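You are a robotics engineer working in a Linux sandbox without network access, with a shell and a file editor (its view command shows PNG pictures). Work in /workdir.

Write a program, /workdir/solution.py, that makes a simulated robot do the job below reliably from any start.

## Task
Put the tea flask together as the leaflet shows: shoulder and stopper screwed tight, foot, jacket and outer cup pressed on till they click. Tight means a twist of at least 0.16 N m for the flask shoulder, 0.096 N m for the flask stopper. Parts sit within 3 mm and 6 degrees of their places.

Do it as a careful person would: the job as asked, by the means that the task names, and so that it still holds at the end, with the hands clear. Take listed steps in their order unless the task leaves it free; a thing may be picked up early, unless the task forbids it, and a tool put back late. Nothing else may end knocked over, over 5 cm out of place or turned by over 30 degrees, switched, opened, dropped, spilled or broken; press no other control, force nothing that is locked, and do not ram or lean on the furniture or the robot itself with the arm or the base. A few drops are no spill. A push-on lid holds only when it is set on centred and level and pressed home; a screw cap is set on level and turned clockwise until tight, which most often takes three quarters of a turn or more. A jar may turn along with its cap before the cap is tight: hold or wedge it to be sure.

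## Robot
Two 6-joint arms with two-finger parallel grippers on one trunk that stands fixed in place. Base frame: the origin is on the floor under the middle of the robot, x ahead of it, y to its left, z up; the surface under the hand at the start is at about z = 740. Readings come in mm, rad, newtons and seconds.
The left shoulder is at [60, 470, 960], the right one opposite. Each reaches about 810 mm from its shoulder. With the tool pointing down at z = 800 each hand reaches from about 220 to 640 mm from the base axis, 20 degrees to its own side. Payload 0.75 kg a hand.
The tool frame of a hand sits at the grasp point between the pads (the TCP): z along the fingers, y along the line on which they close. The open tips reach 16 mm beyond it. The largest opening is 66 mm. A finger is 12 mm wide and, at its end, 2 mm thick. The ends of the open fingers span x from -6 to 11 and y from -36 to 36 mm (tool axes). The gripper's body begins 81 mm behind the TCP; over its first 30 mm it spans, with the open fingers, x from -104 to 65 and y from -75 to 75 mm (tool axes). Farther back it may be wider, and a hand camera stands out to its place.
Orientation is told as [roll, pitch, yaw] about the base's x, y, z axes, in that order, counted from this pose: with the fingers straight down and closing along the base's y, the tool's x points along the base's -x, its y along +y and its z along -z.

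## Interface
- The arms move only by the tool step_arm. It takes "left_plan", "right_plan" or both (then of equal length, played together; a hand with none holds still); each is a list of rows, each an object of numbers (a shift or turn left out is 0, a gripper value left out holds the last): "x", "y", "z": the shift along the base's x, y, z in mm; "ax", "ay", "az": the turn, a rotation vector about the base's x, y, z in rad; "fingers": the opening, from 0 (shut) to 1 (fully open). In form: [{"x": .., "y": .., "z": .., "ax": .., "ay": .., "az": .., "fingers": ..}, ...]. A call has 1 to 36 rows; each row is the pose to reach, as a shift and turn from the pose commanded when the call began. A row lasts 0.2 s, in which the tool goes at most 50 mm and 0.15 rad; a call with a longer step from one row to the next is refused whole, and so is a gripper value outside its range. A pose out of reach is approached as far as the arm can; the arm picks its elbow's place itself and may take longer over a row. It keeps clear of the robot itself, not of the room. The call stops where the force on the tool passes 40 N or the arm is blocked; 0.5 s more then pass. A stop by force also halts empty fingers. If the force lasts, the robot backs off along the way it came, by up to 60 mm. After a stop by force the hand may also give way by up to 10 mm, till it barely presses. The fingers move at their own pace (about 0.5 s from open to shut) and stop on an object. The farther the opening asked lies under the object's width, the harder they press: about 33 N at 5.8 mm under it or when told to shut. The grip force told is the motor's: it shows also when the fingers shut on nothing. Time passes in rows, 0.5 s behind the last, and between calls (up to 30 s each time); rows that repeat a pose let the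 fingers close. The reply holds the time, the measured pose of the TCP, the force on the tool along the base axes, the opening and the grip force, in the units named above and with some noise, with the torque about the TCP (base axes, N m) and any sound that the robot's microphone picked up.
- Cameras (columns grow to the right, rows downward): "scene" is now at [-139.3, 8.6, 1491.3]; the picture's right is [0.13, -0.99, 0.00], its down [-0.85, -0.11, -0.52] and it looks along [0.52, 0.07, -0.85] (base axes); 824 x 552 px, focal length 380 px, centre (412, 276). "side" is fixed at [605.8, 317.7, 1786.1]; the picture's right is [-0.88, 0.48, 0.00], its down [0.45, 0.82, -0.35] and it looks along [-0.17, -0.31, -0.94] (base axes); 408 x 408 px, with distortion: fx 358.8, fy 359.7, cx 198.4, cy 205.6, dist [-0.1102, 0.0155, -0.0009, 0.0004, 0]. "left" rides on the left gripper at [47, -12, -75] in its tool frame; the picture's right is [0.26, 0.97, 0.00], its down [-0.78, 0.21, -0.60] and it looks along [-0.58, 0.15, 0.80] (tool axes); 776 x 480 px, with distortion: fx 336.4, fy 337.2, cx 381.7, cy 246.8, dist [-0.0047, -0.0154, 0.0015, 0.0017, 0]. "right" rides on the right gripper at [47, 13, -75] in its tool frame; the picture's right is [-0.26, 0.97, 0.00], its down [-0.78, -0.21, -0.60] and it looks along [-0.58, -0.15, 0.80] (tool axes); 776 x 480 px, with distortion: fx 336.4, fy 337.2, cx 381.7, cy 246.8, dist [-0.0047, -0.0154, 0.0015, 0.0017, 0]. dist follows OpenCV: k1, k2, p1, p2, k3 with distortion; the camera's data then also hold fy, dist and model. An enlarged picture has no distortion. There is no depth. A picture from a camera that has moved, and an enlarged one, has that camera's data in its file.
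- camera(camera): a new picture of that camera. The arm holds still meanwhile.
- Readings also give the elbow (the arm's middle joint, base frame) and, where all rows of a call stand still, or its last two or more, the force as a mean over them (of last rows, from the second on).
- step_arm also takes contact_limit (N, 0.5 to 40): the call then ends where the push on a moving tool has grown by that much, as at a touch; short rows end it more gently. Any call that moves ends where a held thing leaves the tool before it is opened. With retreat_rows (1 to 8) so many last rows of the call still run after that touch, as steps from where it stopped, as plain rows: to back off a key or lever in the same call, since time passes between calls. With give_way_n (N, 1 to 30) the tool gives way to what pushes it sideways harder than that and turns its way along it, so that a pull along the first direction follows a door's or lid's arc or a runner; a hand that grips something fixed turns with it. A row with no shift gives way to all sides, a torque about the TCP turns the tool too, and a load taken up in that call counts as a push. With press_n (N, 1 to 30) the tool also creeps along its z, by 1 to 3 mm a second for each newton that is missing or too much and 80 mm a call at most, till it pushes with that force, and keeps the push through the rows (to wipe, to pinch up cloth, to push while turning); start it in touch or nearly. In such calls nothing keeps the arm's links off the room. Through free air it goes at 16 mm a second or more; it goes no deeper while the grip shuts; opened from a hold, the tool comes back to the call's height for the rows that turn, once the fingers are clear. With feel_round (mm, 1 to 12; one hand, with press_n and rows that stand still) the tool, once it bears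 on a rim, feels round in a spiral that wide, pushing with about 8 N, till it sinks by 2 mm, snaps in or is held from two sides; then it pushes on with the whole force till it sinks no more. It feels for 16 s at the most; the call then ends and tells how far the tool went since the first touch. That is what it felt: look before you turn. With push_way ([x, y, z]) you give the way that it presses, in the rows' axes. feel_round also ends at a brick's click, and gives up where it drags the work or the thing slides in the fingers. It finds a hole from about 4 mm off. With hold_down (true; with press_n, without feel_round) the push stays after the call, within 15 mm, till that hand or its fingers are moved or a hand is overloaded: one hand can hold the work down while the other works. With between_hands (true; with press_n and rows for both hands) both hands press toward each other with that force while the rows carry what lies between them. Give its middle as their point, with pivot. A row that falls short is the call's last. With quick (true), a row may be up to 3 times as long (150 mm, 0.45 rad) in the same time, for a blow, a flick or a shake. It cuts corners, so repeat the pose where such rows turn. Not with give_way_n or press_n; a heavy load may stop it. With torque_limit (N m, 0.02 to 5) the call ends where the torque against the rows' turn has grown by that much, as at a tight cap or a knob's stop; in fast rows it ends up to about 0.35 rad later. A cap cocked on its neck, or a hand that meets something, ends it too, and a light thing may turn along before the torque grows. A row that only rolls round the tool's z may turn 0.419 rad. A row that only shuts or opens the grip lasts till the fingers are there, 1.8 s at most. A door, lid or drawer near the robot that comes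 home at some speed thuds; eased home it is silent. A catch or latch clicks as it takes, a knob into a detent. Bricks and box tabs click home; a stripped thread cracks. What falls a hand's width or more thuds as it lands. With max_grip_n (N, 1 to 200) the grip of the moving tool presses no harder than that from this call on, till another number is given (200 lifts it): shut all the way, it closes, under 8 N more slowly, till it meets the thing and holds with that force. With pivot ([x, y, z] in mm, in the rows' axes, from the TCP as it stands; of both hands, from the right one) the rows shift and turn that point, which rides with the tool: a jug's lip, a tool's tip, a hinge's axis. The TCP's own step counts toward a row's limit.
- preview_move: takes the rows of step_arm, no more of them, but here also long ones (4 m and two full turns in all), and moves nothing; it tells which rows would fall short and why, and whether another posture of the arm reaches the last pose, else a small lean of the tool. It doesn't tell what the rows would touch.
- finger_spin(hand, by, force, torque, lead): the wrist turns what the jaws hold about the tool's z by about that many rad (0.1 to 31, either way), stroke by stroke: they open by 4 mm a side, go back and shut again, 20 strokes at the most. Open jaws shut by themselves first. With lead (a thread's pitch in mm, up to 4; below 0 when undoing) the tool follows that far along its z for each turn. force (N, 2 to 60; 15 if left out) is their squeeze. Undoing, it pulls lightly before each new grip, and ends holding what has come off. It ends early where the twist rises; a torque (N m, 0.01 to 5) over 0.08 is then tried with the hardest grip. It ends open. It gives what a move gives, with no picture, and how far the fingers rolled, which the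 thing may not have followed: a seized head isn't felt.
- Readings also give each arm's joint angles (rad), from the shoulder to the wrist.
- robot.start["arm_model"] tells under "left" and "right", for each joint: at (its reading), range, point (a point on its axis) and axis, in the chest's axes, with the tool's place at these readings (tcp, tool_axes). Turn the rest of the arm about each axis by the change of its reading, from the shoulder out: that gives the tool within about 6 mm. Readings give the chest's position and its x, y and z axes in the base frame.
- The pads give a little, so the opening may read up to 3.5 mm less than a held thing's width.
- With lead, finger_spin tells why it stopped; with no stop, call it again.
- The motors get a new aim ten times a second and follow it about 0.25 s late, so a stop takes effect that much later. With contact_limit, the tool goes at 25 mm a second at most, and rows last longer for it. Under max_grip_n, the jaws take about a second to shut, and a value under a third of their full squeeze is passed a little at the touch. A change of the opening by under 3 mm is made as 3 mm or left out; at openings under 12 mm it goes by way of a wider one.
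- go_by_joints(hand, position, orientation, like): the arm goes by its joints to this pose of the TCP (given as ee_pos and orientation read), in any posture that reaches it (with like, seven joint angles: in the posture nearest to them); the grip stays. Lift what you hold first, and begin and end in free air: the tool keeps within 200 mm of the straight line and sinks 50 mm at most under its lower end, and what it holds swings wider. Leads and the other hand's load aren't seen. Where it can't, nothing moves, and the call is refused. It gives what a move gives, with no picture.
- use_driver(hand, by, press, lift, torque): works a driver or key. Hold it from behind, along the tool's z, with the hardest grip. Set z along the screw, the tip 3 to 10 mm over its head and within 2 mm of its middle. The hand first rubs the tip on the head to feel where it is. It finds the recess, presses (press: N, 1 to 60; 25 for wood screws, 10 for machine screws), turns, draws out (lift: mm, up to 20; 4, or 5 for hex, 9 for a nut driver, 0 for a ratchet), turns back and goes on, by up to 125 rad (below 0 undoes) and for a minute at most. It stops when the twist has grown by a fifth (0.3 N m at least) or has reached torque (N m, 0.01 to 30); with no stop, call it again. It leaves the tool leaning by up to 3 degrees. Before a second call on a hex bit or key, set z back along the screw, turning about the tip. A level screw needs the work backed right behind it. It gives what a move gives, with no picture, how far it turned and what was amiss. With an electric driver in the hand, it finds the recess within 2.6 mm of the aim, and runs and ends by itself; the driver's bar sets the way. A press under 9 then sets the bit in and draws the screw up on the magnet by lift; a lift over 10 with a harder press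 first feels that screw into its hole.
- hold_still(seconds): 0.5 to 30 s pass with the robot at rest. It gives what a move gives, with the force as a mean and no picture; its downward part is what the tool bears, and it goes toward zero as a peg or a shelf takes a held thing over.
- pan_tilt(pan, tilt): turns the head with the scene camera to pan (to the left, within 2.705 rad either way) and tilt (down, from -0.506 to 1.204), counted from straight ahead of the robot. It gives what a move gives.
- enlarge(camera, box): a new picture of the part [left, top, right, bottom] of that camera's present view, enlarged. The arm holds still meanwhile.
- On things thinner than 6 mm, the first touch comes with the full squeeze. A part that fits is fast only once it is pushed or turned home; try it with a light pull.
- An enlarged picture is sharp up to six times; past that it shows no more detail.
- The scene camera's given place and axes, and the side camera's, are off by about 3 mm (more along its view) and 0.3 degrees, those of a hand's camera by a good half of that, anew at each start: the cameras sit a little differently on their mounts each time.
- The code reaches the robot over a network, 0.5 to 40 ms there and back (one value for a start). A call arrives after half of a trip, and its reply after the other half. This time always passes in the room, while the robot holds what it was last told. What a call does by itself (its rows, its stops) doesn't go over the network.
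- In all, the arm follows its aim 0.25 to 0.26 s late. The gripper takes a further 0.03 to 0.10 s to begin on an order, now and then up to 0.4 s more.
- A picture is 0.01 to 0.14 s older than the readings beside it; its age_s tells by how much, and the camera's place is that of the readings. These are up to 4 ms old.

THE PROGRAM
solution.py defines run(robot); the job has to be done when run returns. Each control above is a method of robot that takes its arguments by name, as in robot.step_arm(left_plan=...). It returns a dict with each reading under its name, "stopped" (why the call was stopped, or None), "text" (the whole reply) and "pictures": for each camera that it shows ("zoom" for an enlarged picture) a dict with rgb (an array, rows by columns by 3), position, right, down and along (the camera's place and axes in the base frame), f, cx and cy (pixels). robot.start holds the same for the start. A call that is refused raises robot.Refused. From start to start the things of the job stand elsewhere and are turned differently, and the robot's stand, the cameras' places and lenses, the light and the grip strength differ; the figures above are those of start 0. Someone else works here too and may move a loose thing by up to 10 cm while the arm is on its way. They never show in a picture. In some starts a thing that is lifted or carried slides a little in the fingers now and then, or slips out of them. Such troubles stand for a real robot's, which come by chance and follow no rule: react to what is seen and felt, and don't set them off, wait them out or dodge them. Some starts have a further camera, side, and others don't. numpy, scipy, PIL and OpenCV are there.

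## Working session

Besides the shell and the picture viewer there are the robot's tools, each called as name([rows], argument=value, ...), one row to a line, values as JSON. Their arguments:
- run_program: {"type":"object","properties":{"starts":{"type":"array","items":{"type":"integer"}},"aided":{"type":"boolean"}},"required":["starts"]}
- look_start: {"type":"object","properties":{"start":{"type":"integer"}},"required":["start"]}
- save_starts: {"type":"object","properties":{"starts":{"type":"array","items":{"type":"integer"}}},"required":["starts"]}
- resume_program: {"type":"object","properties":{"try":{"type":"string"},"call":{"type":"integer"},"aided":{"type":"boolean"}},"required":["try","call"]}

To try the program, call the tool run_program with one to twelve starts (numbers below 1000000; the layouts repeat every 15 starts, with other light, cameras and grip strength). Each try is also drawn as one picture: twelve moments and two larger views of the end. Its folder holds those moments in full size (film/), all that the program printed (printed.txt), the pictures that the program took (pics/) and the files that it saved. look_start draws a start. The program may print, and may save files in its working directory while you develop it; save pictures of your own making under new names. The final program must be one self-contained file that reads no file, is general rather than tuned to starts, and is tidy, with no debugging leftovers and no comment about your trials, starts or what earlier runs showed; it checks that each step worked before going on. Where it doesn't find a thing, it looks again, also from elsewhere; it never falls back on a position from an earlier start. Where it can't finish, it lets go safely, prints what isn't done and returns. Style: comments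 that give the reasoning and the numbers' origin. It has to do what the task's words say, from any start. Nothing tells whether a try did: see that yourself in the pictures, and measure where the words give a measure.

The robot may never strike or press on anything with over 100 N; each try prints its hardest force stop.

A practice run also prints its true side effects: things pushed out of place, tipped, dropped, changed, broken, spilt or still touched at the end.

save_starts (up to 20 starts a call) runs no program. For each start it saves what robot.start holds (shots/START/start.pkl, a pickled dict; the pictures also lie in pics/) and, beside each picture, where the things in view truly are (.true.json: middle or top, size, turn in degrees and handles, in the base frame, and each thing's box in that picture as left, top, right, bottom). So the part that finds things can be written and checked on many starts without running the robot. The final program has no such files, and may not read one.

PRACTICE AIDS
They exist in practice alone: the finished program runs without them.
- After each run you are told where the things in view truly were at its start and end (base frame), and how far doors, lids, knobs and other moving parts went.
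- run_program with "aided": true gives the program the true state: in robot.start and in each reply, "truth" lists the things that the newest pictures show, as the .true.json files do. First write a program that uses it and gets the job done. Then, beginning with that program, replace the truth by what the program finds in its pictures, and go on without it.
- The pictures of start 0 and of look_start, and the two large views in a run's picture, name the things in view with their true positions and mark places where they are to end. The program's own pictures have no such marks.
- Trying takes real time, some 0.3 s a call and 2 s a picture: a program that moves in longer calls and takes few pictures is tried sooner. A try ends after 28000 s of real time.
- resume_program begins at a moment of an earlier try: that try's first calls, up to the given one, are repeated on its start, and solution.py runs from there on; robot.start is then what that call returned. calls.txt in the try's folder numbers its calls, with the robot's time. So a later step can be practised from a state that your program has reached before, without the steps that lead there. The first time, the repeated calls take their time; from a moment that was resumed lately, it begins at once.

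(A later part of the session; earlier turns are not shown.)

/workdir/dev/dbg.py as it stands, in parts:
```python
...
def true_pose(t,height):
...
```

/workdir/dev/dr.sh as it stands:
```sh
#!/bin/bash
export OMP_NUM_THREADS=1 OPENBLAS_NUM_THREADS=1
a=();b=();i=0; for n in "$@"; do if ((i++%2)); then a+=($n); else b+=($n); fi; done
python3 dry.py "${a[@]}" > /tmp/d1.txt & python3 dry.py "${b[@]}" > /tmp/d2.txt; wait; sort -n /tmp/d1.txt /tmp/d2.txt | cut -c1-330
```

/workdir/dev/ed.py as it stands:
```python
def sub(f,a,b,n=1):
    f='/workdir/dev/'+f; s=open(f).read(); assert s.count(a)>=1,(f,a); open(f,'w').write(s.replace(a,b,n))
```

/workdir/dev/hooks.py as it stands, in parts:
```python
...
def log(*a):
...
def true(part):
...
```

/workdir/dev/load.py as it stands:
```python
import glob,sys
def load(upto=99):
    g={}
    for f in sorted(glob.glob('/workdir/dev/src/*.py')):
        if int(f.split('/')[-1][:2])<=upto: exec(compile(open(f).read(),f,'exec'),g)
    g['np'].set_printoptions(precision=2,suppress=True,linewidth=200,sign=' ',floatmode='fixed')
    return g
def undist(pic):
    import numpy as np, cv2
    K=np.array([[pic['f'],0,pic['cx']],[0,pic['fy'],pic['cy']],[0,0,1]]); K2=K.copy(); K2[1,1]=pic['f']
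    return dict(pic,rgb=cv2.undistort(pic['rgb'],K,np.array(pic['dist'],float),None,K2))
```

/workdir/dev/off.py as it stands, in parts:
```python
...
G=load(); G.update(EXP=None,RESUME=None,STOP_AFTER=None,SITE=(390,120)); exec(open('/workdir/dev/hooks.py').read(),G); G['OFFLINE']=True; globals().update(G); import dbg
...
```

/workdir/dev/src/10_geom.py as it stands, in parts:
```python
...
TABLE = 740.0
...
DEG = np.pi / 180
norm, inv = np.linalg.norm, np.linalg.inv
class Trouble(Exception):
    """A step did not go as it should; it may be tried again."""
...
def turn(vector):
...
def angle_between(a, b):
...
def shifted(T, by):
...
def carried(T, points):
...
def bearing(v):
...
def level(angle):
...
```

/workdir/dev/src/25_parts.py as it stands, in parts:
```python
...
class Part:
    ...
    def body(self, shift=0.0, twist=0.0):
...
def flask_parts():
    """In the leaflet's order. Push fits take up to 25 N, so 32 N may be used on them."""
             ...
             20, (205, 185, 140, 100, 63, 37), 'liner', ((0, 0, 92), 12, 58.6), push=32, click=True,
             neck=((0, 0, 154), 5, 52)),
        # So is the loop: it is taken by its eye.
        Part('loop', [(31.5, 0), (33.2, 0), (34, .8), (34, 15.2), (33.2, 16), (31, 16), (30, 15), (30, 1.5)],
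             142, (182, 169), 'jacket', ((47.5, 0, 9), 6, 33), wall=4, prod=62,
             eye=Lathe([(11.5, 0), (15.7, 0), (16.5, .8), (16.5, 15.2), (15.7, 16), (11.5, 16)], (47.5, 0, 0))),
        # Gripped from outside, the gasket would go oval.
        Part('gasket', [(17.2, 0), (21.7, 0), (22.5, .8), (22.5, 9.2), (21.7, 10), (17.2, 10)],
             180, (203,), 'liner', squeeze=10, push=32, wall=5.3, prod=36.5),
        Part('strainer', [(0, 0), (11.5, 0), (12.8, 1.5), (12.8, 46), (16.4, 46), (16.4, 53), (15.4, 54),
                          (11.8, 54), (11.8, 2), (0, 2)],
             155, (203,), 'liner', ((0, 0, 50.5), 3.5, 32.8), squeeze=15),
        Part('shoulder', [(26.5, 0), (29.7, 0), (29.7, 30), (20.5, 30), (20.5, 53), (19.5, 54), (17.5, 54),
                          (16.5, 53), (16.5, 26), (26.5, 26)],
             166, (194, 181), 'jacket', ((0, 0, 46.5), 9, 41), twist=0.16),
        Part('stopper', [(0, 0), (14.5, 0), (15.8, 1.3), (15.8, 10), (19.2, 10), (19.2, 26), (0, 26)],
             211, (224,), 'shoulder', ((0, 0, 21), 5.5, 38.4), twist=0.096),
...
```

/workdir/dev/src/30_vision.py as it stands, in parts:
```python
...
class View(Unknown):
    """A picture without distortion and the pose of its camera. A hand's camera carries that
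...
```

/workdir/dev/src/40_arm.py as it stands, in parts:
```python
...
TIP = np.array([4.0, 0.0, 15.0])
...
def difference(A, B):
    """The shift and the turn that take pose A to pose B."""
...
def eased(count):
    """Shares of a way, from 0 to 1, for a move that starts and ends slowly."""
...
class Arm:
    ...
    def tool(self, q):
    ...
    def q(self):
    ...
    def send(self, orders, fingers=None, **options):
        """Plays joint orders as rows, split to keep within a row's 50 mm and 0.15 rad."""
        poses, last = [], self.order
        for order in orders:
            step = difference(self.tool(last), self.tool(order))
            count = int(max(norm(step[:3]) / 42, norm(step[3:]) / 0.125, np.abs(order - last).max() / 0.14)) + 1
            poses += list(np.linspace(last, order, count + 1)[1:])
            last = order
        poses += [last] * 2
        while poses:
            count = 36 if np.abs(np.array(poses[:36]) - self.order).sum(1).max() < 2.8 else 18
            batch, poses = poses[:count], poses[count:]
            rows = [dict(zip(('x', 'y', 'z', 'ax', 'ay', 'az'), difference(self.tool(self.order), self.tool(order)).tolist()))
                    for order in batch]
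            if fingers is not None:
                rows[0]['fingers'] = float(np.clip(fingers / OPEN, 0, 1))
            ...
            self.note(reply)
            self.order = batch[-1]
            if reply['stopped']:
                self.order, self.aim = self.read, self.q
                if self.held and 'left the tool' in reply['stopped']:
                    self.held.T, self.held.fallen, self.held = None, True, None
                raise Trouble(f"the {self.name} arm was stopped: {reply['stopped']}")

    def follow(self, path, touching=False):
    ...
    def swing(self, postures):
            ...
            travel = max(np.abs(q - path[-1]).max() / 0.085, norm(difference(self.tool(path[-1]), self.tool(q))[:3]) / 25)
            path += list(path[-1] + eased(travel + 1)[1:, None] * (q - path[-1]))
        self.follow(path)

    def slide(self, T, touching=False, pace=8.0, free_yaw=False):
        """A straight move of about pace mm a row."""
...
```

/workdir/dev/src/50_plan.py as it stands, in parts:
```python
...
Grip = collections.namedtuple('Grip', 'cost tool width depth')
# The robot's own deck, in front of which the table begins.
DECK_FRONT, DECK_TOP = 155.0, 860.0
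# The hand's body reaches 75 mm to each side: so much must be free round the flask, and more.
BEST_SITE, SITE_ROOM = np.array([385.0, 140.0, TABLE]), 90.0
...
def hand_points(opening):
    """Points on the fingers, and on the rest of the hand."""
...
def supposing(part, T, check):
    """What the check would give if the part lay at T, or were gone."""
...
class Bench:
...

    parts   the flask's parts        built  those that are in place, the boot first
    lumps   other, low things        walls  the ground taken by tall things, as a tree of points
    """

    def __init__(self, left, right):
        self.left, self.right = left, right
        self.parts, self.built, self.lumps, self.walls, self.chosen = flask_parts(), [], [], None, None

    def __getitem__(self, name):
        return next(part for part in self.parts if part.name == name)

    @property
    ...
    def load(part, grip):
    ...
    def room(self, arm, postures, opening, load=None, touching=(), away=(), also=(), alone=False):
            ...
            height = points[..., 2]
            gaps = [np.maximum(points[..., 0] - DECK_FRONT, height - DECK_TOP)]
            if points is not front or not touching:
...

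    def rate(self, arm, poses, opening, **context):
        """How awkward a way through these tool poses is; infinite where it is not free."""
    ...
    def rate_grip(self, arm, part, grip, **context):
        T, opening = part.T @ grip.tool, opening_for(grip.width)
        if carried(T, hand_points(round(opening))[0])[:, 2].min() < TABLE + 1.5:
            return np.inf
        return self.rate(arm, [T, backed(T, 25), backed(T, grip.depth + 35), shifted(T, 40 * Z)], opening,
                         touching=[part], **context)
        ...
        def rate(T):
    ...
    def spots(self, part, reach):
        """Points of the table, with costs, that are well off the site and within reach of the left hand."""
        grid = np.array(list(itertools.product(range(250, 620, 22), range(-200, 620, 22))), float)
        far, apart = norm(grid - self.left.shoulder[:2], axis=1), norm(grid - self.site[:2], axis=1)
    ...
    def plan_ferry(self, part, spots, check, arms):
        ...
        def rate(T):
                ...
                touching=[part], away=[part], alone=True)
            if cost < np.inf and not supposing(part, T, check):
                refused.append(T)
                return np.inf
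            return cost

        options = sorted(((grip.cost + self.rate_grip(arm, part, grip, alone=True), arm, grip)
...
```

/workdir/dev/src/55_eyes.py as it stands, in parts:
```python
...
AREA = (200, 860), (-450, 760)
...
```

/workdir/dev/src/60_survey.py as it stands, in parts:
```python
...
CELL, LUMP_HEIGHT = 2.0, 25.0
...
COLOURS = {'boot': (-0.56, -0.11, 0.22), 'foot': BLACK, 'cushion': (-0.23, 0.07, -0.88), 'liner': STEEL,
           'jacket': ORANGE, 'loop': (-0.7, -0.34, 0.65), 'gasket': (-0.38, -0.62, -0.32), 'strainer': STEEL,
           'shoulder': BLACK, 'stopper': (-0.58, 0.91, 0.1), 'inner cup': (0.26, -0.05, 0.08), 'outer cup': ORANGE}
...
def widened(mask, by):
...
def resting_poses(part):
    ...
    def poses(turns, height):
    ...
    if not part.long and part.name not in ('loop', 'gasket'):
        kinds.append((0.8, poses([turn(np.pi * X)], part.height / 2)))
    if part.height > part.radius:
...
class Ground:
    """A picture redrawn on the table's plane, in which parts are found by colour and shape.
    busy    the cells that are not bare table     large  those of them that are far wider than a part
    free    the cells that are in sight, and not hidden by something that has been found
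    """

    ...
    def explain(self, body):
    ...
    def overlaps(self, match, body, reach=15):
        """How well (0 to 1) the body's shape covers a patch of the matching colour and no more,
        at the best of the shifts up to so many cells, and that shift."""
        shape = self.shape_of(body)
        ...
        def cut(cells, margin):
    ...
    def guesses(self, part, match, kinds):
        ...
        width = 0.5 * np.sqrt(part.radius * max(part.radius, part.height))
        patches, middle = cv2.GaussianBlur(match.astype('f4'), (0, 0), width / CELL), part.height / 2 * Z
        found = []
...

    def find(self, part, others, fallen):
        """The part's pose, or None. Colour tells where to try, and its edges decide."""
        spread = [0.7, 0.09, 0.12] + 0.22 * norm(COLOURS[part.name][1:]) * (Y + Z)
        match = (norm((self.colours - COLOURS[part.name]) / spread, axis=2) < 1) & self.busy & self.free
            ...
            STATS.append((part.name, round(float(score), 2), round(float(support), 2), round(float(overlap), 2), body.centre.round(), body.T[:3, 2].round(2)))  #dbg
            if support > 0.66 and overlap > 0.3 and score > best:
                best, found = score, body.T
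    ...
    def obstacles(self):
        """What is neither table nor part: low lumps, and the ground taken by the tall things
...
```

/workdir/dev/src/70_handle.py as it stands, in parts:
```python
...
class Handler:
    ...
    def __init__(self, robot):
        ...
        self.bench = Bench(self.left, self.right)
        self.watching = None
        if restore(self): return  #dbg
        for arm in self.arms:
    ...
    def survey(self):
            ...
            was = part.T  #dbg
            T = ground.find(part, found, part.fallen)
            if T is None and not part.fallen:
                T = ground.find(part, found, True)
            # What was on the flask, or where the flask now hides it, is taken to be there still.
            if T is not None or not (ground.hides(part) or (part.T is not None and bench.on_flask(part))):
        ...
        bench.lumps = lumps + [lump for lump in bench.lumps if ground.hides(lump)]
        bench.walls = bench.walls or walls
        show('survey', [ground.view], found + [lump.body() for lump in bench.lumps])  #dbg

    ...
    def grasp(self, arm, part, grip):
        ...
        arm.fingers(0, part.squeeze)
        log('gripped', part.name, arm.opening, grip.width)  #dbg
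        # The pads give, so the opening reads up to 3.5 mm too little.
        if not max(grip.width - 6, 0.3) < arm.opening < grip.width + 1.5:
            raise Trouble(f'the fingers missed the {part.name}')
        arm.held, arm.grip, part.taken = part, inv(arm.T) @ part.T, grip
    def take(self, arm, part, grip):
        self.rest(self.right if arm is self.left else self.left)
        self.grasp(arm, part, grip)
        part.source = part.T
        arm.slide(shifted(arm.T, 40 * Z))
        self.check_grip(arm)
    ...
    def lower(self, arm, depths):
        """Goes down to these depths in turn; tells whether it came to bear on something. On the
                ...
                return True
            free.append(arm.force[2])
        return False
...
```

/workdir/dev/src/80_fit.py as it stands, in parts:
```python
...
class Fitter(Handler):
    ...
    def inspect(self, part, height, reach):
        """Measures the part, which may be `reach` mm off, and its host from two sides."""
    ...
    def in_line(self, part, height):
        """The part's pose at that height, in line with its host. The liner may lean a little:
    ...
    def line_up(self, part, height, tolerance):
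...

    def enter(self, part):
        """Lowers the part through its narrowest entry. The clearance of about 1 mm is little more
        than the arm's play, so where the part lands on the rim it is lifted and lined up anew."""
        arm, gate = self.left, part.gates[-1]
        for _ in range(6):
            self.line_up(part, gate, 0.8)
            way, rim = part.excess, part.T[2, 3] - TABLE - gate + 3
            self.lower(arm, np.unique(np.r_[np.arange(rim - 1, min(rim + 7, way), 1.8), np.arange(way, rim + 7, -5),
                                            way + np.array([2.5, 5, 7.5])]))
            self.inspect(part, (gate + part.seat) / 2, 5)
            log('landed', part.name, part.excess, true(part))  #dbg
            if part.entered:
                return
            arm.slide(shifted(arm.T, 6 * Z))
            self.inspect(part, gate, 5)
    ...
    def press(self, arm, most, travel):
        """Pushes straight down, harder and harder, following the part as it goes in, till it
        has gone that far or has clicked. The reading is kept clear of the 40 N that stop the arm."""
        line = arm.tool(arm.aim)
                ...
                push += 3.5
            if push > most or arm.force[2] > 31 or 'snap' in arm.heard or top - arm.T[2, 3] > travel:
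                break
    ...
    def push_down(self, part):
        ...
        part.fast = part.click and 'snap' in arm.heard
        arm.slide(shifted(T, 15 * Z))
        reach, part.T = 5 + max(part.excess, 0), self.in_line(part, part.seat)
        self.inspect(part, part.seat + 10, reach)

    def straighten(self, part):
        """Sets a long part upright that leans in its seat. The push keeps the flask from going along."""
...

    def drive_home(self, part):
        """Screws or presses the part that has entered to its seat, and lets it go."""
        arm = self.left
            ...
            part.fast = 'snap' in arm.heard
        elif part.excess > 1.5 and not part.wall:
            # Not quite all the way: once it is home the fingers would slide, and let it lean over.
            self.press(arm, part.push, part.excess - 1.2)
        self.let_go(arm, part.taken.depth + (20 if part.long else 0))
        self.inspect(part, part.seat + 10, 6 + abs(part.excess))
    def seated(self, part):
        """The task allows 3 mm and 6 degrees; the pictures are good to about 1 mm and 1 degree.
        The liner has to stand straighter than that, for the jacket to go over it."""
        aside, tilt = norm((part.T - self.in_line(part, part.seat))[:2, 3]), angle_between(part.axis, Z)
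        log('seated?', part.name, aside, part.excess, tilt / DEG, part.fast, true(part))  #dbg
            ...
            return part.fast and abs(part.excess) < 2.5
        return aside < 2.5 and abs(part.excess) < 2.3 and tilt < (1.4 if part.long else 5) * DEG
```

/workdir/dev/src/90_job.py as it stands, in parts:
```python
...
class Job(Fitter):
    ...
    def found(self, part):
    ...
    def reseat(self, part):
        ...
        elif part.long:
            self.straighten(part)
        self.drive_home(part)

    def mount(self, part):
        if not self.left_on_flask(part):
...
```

```bash
cd /workdir/dev && python3 - <<'E'
from ed import sub
A='src/40_arm.py'
sub(A,'''            if reply['stopped']:
                self.order, self.aim = self.read, self.q
                if self.held and 'left the tool' in reply['stopped']:
                    self.held.T, self.held.fallen, self.held = None, True, None
                raise Trouble(f"the {self.name} arm was stopped: {reply['stopped']}")
''','''            # Rows count from the commanded pose, which a stop or a row that falls short changes.
            astray = 'out of reach' in reply['text'] or norm((self.tool(self.order) - self.read_pose)[:3, 3]) > 60
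            if reply['stopped'] or astray:
                self.order, self.aim = self.read, self.q
                if self.held and 'left the tool' in (reply['stopped'] or ''):
                    self.held.T, self.held.fallen, self.held = None, True, None
                raise Trouble(f"the {self.name} arm did not get there: {reply['stopped'] or 'out of reach'}")
''')
sub(A,'''            path += list(path[-1] + eased(travel + 1)[1:, None] * (q - path[-1]))
''','''            shares = np.tile(eased(travel + 1)[1:, None], 6)
            # Rows cannot tell the two rolls of a straight wrist apart, so these wait while it is straight.
            bend = np.abs(path[-1][4] + shares[:, 4] * (q[4] - path[-1][4]))
            rolled = np.cumsum(np.diff(shares[:, 0], prepend=0) * (bend / 0.2).clip(0.1, 1) ** 2)
            shares[:, 3] = shares[:, 5] = rolled / rolled[-1]
            path += list(path[-1] + shares * (q - path[-1]))
''')
P='src/50_plan.py'
sub(P,'''# The robot's own deck, in front of which the table begins.
DECK_FRONT, DECK_TOP = 155.0, 860.0
''','''# The robot's own deck, in front of which the table begins; the robot keeps 15 mm off it by itself.
DECK_FRONT, DECK_TOP, DECK_GAP = 155.0, 860.0, 15.0
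''')
sub(P,"gaps = [np.maximum(points[..., 0] - DECK_FRONT, height - DECK_TOP)]","gaps = [np.maximum(points[..., 0] - DECK_FRONT, height - DECK_TOP) - DECK_GAP]")
sub(P,"range(250, 620, 22), range(-200","range(272, 620, 22), range(-200")
sub(P,'''    lumps   other, low things        walls  the ground taken by tall things, as a tree of points
    """
''','''    lumps   other, low things        walls  the ground taken by tall things, as a tree of points
    misses  tool poses at which taking a part has gone wrong
    """
''')
sub(P,'''flask_parts(), [], [], None, None
''','''flask_parts(), [], [], None, None
        self.misses = []
''')
sub(P,'''        if carried(T, hand_points(round(opening))[0])[:, 2].min() < TABLE + 1.5:
            return np.inf
        return self.rate(arm,''','''        # A grip like one that has gone wrong is avoided, and not tried a third time.
        alike = sum(np.exp(-np.sum((difference(T, miss) / np.repeat([25, 0.4], 3)) ** 2)) for miss in self.misses)
        if alike > 1.5 or carried(T, hand_points(round(opening))[0])[:, 2].min() < TABLE + 1.5:
            return np.inf
        return 25 * alike + self.rate(arm,''')
sub(P,'''opening,
                         touching=[part], **context)

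    def can_take''','''opening,
                                      touching=[part], **context)

    def can_take''')
H='src/70_handle.py'
sub(H,'''        self.grasp(arm, part, grip)
        part.source = part.T
''','''        self.bench.misses.append(part.T @ grip.tool)
        self.grasp(arm, part, grip)
        self.bench.misses.pop()
        part.source = part.T
''')
sub(H,"free.append(arm.force[2])","free.append(max(arm.force[2], 2))")
sub(H,'''            T = ground.find(part, found, part.fallen)
            if T is None and not part.fallen:
                T = ground.find(part, found, True)
''','''            T = ground.find(part, found, part.fallen)
            if T is None:
                T = ground.find(part, found, True, everywhere=True)
''')
sub(H,'''        bench.walls = bench.walls or walls
''','''        # A part that has not been found may be among the walls, so these are kept only once all are.
        if not self.all_seen:
            bench.walls, self.all_seen = walls, all(part.T is not None for part in bench.parts)
''')
sub(H,'''        self.watching = None
        if restore''','''        self.watching, self.all_seen = None, False
        if restore''')
S='src/60_survey.py'
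sub(S,"kinds.append((0.8, poses([turn(np.pi * X)], part.height / 2)))","kinds.append((0.5, poses([turn(np.pi * X)], part.height / 2)))")
E
grep -n "self.free\|self.large" src/*.py
```

```text
src/60_survey.py:70:        self.large = opened(solid, 50) & widened(opened(solid, 170), 40)
src/60_survey.py:72:        self.free = seen & ~self.large & (x > AREA[0][0]) & (x < AREA[0][1]) & (y > AREA[1][0]) & (y < AREA[1][1])
src/60_survey.py:85:        self.free &= ~self.known
src/60_survey.py:107:        shape, match, free = cut(shape, 5), cut(match, 5 + reach), cut(self.free, 5 + reach)
src/60_survey.py:135:        match = (norm((self.colours - COLOURS[part.name]) / spread, axis=2) < 1) & self.busy & self.free
src/60_survey.py:152:        left_over = opened((self.busy | self.large) & ~self.known, 22)
src/60_survey.py:153:        beside = widened(self.large, 15)
src/60_survey.py:154:        count, labels = cv2.connectedComponents((left_over & self.free & ~beside).astype('u1'))
src/90_job.py:107:            self.free_hand(arm)
src/90_job.py:116:            for action in (self.free_hand, self.rest):
```

```bash
cd /workdir/dev && python3 - <<'E'
from ed import sub
H='src/70_handle.py'; S='src/60_survey.py'
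sub(H,'''            T = ground.find(part, found, part.fallen)
            if T is None:
                T = ground.find(part, found, True, everywhere=True)
''','''            T = ground.find(part, found, part.fallen)
            if T is None and not part.fallen:
                T = ground.find(part, found, True)
            if T is None:
                T = ground.find(part, found, False, fringe=True)
''')
sub(S,'''        self.free = seen & ~self.large & (x > AREA[0][0]) & (x < AREA[0][1]) & (y > AREA[1][0]) & (y < AREA[1][1])
''','''        self.area = seen & (x > AREA[0][0]) & (x < AREA[0][1]) & (y > AREA[1][0]) & (y < AREA[1][1])
''')
sub(S,'''        self.free &= ~self.known
''','')
sub(S,'''    free    the cells that are in sight, and not hidden by something that has been found
''','''    area    the cells that are searched           known  those hidden by something that has been found
''')
sub(S,'''        at the best of the shifts up to so many cells, and that shift."""''','''        at the best of the shifts up to so many cells, and that shift. In `match` a cell is 2
        where the colour is right, 1 where it is not, and 0 where that cannot be told."""''')
sub(S,"shape, match, free = cut(shape, 5), cut(match, 5 + reach), cut(self.free, 5 + reach)","shape, match, free = cut(shape, 5), cut(match > 1, 5 + reach), cut(match > 0, 5 + reach)")
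sub(S,"cv2.GaussianBlur(match.astype('f4'), (0, 0), width / CELL)","cv2.GaussianBlur((match > 1).astype('f4'), (0, 0), width / CELL)")
sub(S,'''    def find(self, part, others, fallen):
        """The part's pose, or None. Colour tells where to try, and its edges decide."""
''','''    def find(self, part, others, fallen, fringe=False):
        """The part's pose, or None. Colour tells where to try, and its edges decide. A part close
        before something large merges with it: in that `fringe` the edges must fit well."""
''')
sub(S,'''        match = (norm((self.colours - COLOURS[part.name]) / spread, axis=2) < 1) & self.busy & self.free
''','''        free = self.area & ~self.known & (widened(~self.large, 80) if fringe else ~self.large)
        match = free * (1 + ((norm((self.colours - COLOURS[part.name]) / spread, axis=2) < 1) & self.busy))
''')
sub(S,"if support > 0.66 and overlap > 0.3 and score > best:","if support > (0.8 if fringe else 0.66) and overlap > 0.3 and score > best:")
sub(S,"(left_over & self.free & ~beside)","(left_over & self.area & ~beside)")
E
ls /workdir/runs/*/overview*.pkl | wc -l; ls *.py; sed -n 1,200p dry.py | head -70
```

```text
123
build.py
cap.py
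cases.py
dbg.py
dry.py
ed.py
exp.py
fit0.py
hooks.py
kin.py
load.py
mkwalls.py
mont.py
off.py
ov.py
prof0.py
scr.py
st1.py
sv.py
t1.py
t10.py
t11.py
t111.py
t111b.py
t12.py
t13.py
t14.py
t15.py
t16.py
t17.py
t2.py
t3.py
t4.py
t5.py
t6.py
t7.py
t8.py
t9.py
ts.py
"""Kinematic dry run of the planner: python3 dry.py n1 n2 ... (>=100: random layouts)"""
from off import *
import json,time,traceback
def layout(n):
    if n<15:
        S={}
        for f in sorted(glob.glob(f'/workdir/shots/{n}/pics/*.true.json')):
            d=json.load(open(f))
            for t in (d if isinstance(d,list) else d.get('things',d)): S[t['name']]=t
        return S
    r=np.random.default_rng(n); base=layout(n%15); S={k:v for k,v in base.items() if k not in dbg.TRUE.values() or k=='liner block'}
    pool=np.array([t['centre'][:2] for m in range(15) for k,t in layout(m).items() if k in dbg.TRUE.values() and k!='liner block'])
    placed=[pillar(S.get('liner block',dict(centre=[610,340]))['centre'],45,24)]; W=walls(S)
    for p in sorted(flask_parts(),key=lambda p:-p.height):
        while True:
            xy=pool[r.integers(len(pool))]+r.normal(size=2)*25
            t=dict(name=dbg.TRUE[p.name],centre=[*xy,740+(p.radius if p.long else p.height/2)],yaw=r.uniform(-180,180),tilt=90*p.long)
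            p.T=dbg.true_pose(t,p.height); P=carried(p.T,p.skin())
            if 255<xy[0]<760 and P[:,0].min()>195 and W.query(P[:,:2])[0].min()>25 and min(o.distances(P).min() for o in placed)>18: break
        placed.append(p); S[t['name']]=t
    return S
REAL=pickle.load(open('/workdir/dev/walls.pkl','rb'))
def walls(S):
    c=S.get('flask leaflet',dict(centre=[760,-110]))['centre']
    return cKDTree([(x,y) for x in range(int(c[0])-95,1000,8) for y in range(int(c[1])-215,int(c[1])+215,8)]+[(x,y) for x in range(835,900,8) for y in range(405,740,8)])
def send(s,orders,fingers=None,**k):
    s.order=s.read=np.array(orders[-1])
    if fingers is not None: s.opening=fingers or s.want
    if s.held: s.held.T=s.T@s.grip
    if ((s.read<LOWEST-.1)|(s.read>HIGHEST+.1)).any(): EV.append(f'LIMIT {s.name} {s.read}')
def settle(s,q): s.order=s.read=s.aim=q
Arm.send,Arm.settle,Arm.lag=send,settle,lambda s,q:0*q
class FE:
    def __init__(s,robot,arms): s.mounts={a.name:inv(a.read_pose)@camera_pose(robot.start['pictures'][a.name]) for a in arms}
    def calibrate(s,a): pass
G['Eyes']=FE; G['checkpoint']=lambda j,t:lg('==== checkpoint',t); EV=[]; rng=np.random.default_rng(0)
def lg(*a):
    if a[0]=='ferry': EV.append(f'{a[1]}:{a[2][0]}{a[4]:.0f}')
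    if a[0]=='TROUBLE': EV.append(f'!!{a[1]}: {a[2]}')
    if V and a[0] in('ferry','TROUBLE','==== checkpoint'): print(*a)
G['log']=lg; G['print']=lambda *a:None; V=os.environ.get('V')
class Dry(Job):
    def survey(s):
        b=s.bench
        for a in s.arms: s.rest(a)
        if b.walls is None:
            for p in b.parts: p.T=dbg.true_pose(s.S[dbg.TRUE[p.name]],p.height)
            b.lumps=[Lump(np.array([(1,1),(1,-1),(-1,1),(-1,-1)])*36.+s.S.get('liner block',dict(centre=[610,340]))['centre'][:2],25)]; b.walls=walls(s.S)
            if s.n in REAL: b.lumps=[Lump(l,25) for l in REAL[s.n]['lumps']]; b.walls=cKDTree(REAL[s.n]['walls'])
    def glance(s): pass
    def sight(s,*a): pass
    def check_grip(s,a): pass
    def locate(s,p): p.T=shifted(p.T,np.r_[rng.normal(size=2)*8,0])
    def close_in(s,arm,part,grip): arm.want=grip.width; Job.close_in(s,arm,part,grip)
    def inspect(s,part,height,reach): s.watch(height)
    def lower(s,arm,depths):
        p=arm.held
        if p: arm.slide(shifted(arm.T,-(p.excess if s.bench.on_flask(p) else 14)*Z))
        return True
    def press(s,arm,*a): arm.heard='snap'
    def screw(s,part): s.hold_flask(); s.let_go(s.right,40); part.fast=True
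    def recover(s): raise End
def dry(n):
    global rng; rng=np.random.default_rng(n+int(os.environ.get("SEED",0)))
    EV.clear(); t=time.process_time(); f=Fake(); f.Refused=ZeroDivisionError; j=Dry(f); j.S=layout(n); j.n=n
    out=1
    try: out=j.build()
    except End: pass
    print(n,'OK' if not out else 'FAIL',f'{time.process_time()-t:.0f}s',j.bench.site[:2].round(),len(EV),' '.join(EV),flush=True); return j
if __name__=='__main__':
```

```bash
cd /workdir/dev && cat > tsv.py <<'E'
from off import *
import sys,time
fs=[f for f in sorted(glob.glob('/workdir/runs/02[2-9]*/overview18.pkl'))][int(sys.argv[1])::2]
for f in fs:
    d=pickle.load(open(f,'rb')); v=View(d); v.blockers=[]; t0=time.time()
    g=Ground(v); found=[]; o=[]; parts=sorted(flask_parts(),key=lambda p:-p.radius*p.height); E=[]
    for p in parts:
        T=g.find(p,found,False)
        if T is None: T=g.find(p,found,True); o.append(p.name+':2')
        if T is None: T=g.find(p,found,False,True); o.append(p.name+':3')
        if T is None: o.append('MISSING'); continue
        p.T=T; found.append(p.body()); g.explain(found[-1]); t=d['truth'].get(dbg.TRUE[p.name])
        if t:
            E.append(norm(p.centre-t['centre']))
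            if E[-1]>16 or angle_between(p.axis,dbg.true_pose(t,p.height)[:3,2])>0.15: o.append(f'BAD {p.name} {E[-1]:.0f}')
    l,w=g.obstacles()
    for p in parts:
        for a in ((True,False),(False,True)):
            T=g.find(p,found,*a)
            if T is not None: o.append(f'FALSE {p.name} {a} {T[:2,3].round()}')
    print(f.split('/')[3],f'{max(E+[0]):.0f}',len(l),o,f'{time.time()-t0:.0f}s',flush=True)
E
export OMP_NUM_THREADS=1; python3 tsv.py 0 > /tmp/a.txt & python3 tsv.py 1 > /tmp/b.txt; wait; sort /tmp/a.txt /tmp/b.txt | cut -c1-200
```

```text
024_start0 13 1 [] 33s
024_start11 23 1 ['BAD loop 23'] 28s
024_start14 19 1 ['BAD loop 19'] 29s
025_start0 13 1 [] 32s
025_start11 23 1 ['BAD loop 23'] 28s
025_start14 19 1 ['BAD loop 19'] 30s
026_start1 18 1 ['BAD loop 18'] 30s
026_start14 19 1 ['BAD loop 19'] 28s
026_start2 20 1 ['BAD loop 20'] 33s
026_start3 18 1 ['BAD jacket 3', 'BAD loop 18'] 32s
027_start10 19 1 ['BAD loop 19'] 26s
027_start13 18 1 ['BAD loop 18'] 33s
027_start4 21 1 ['BAD loop 21'] 32s
027_start8 17 1 ['jacket:2', 'jacket:3', 'BAD loop 17'] 32s
027_start9 20 1 ['BAD loop 20'] 31s
```

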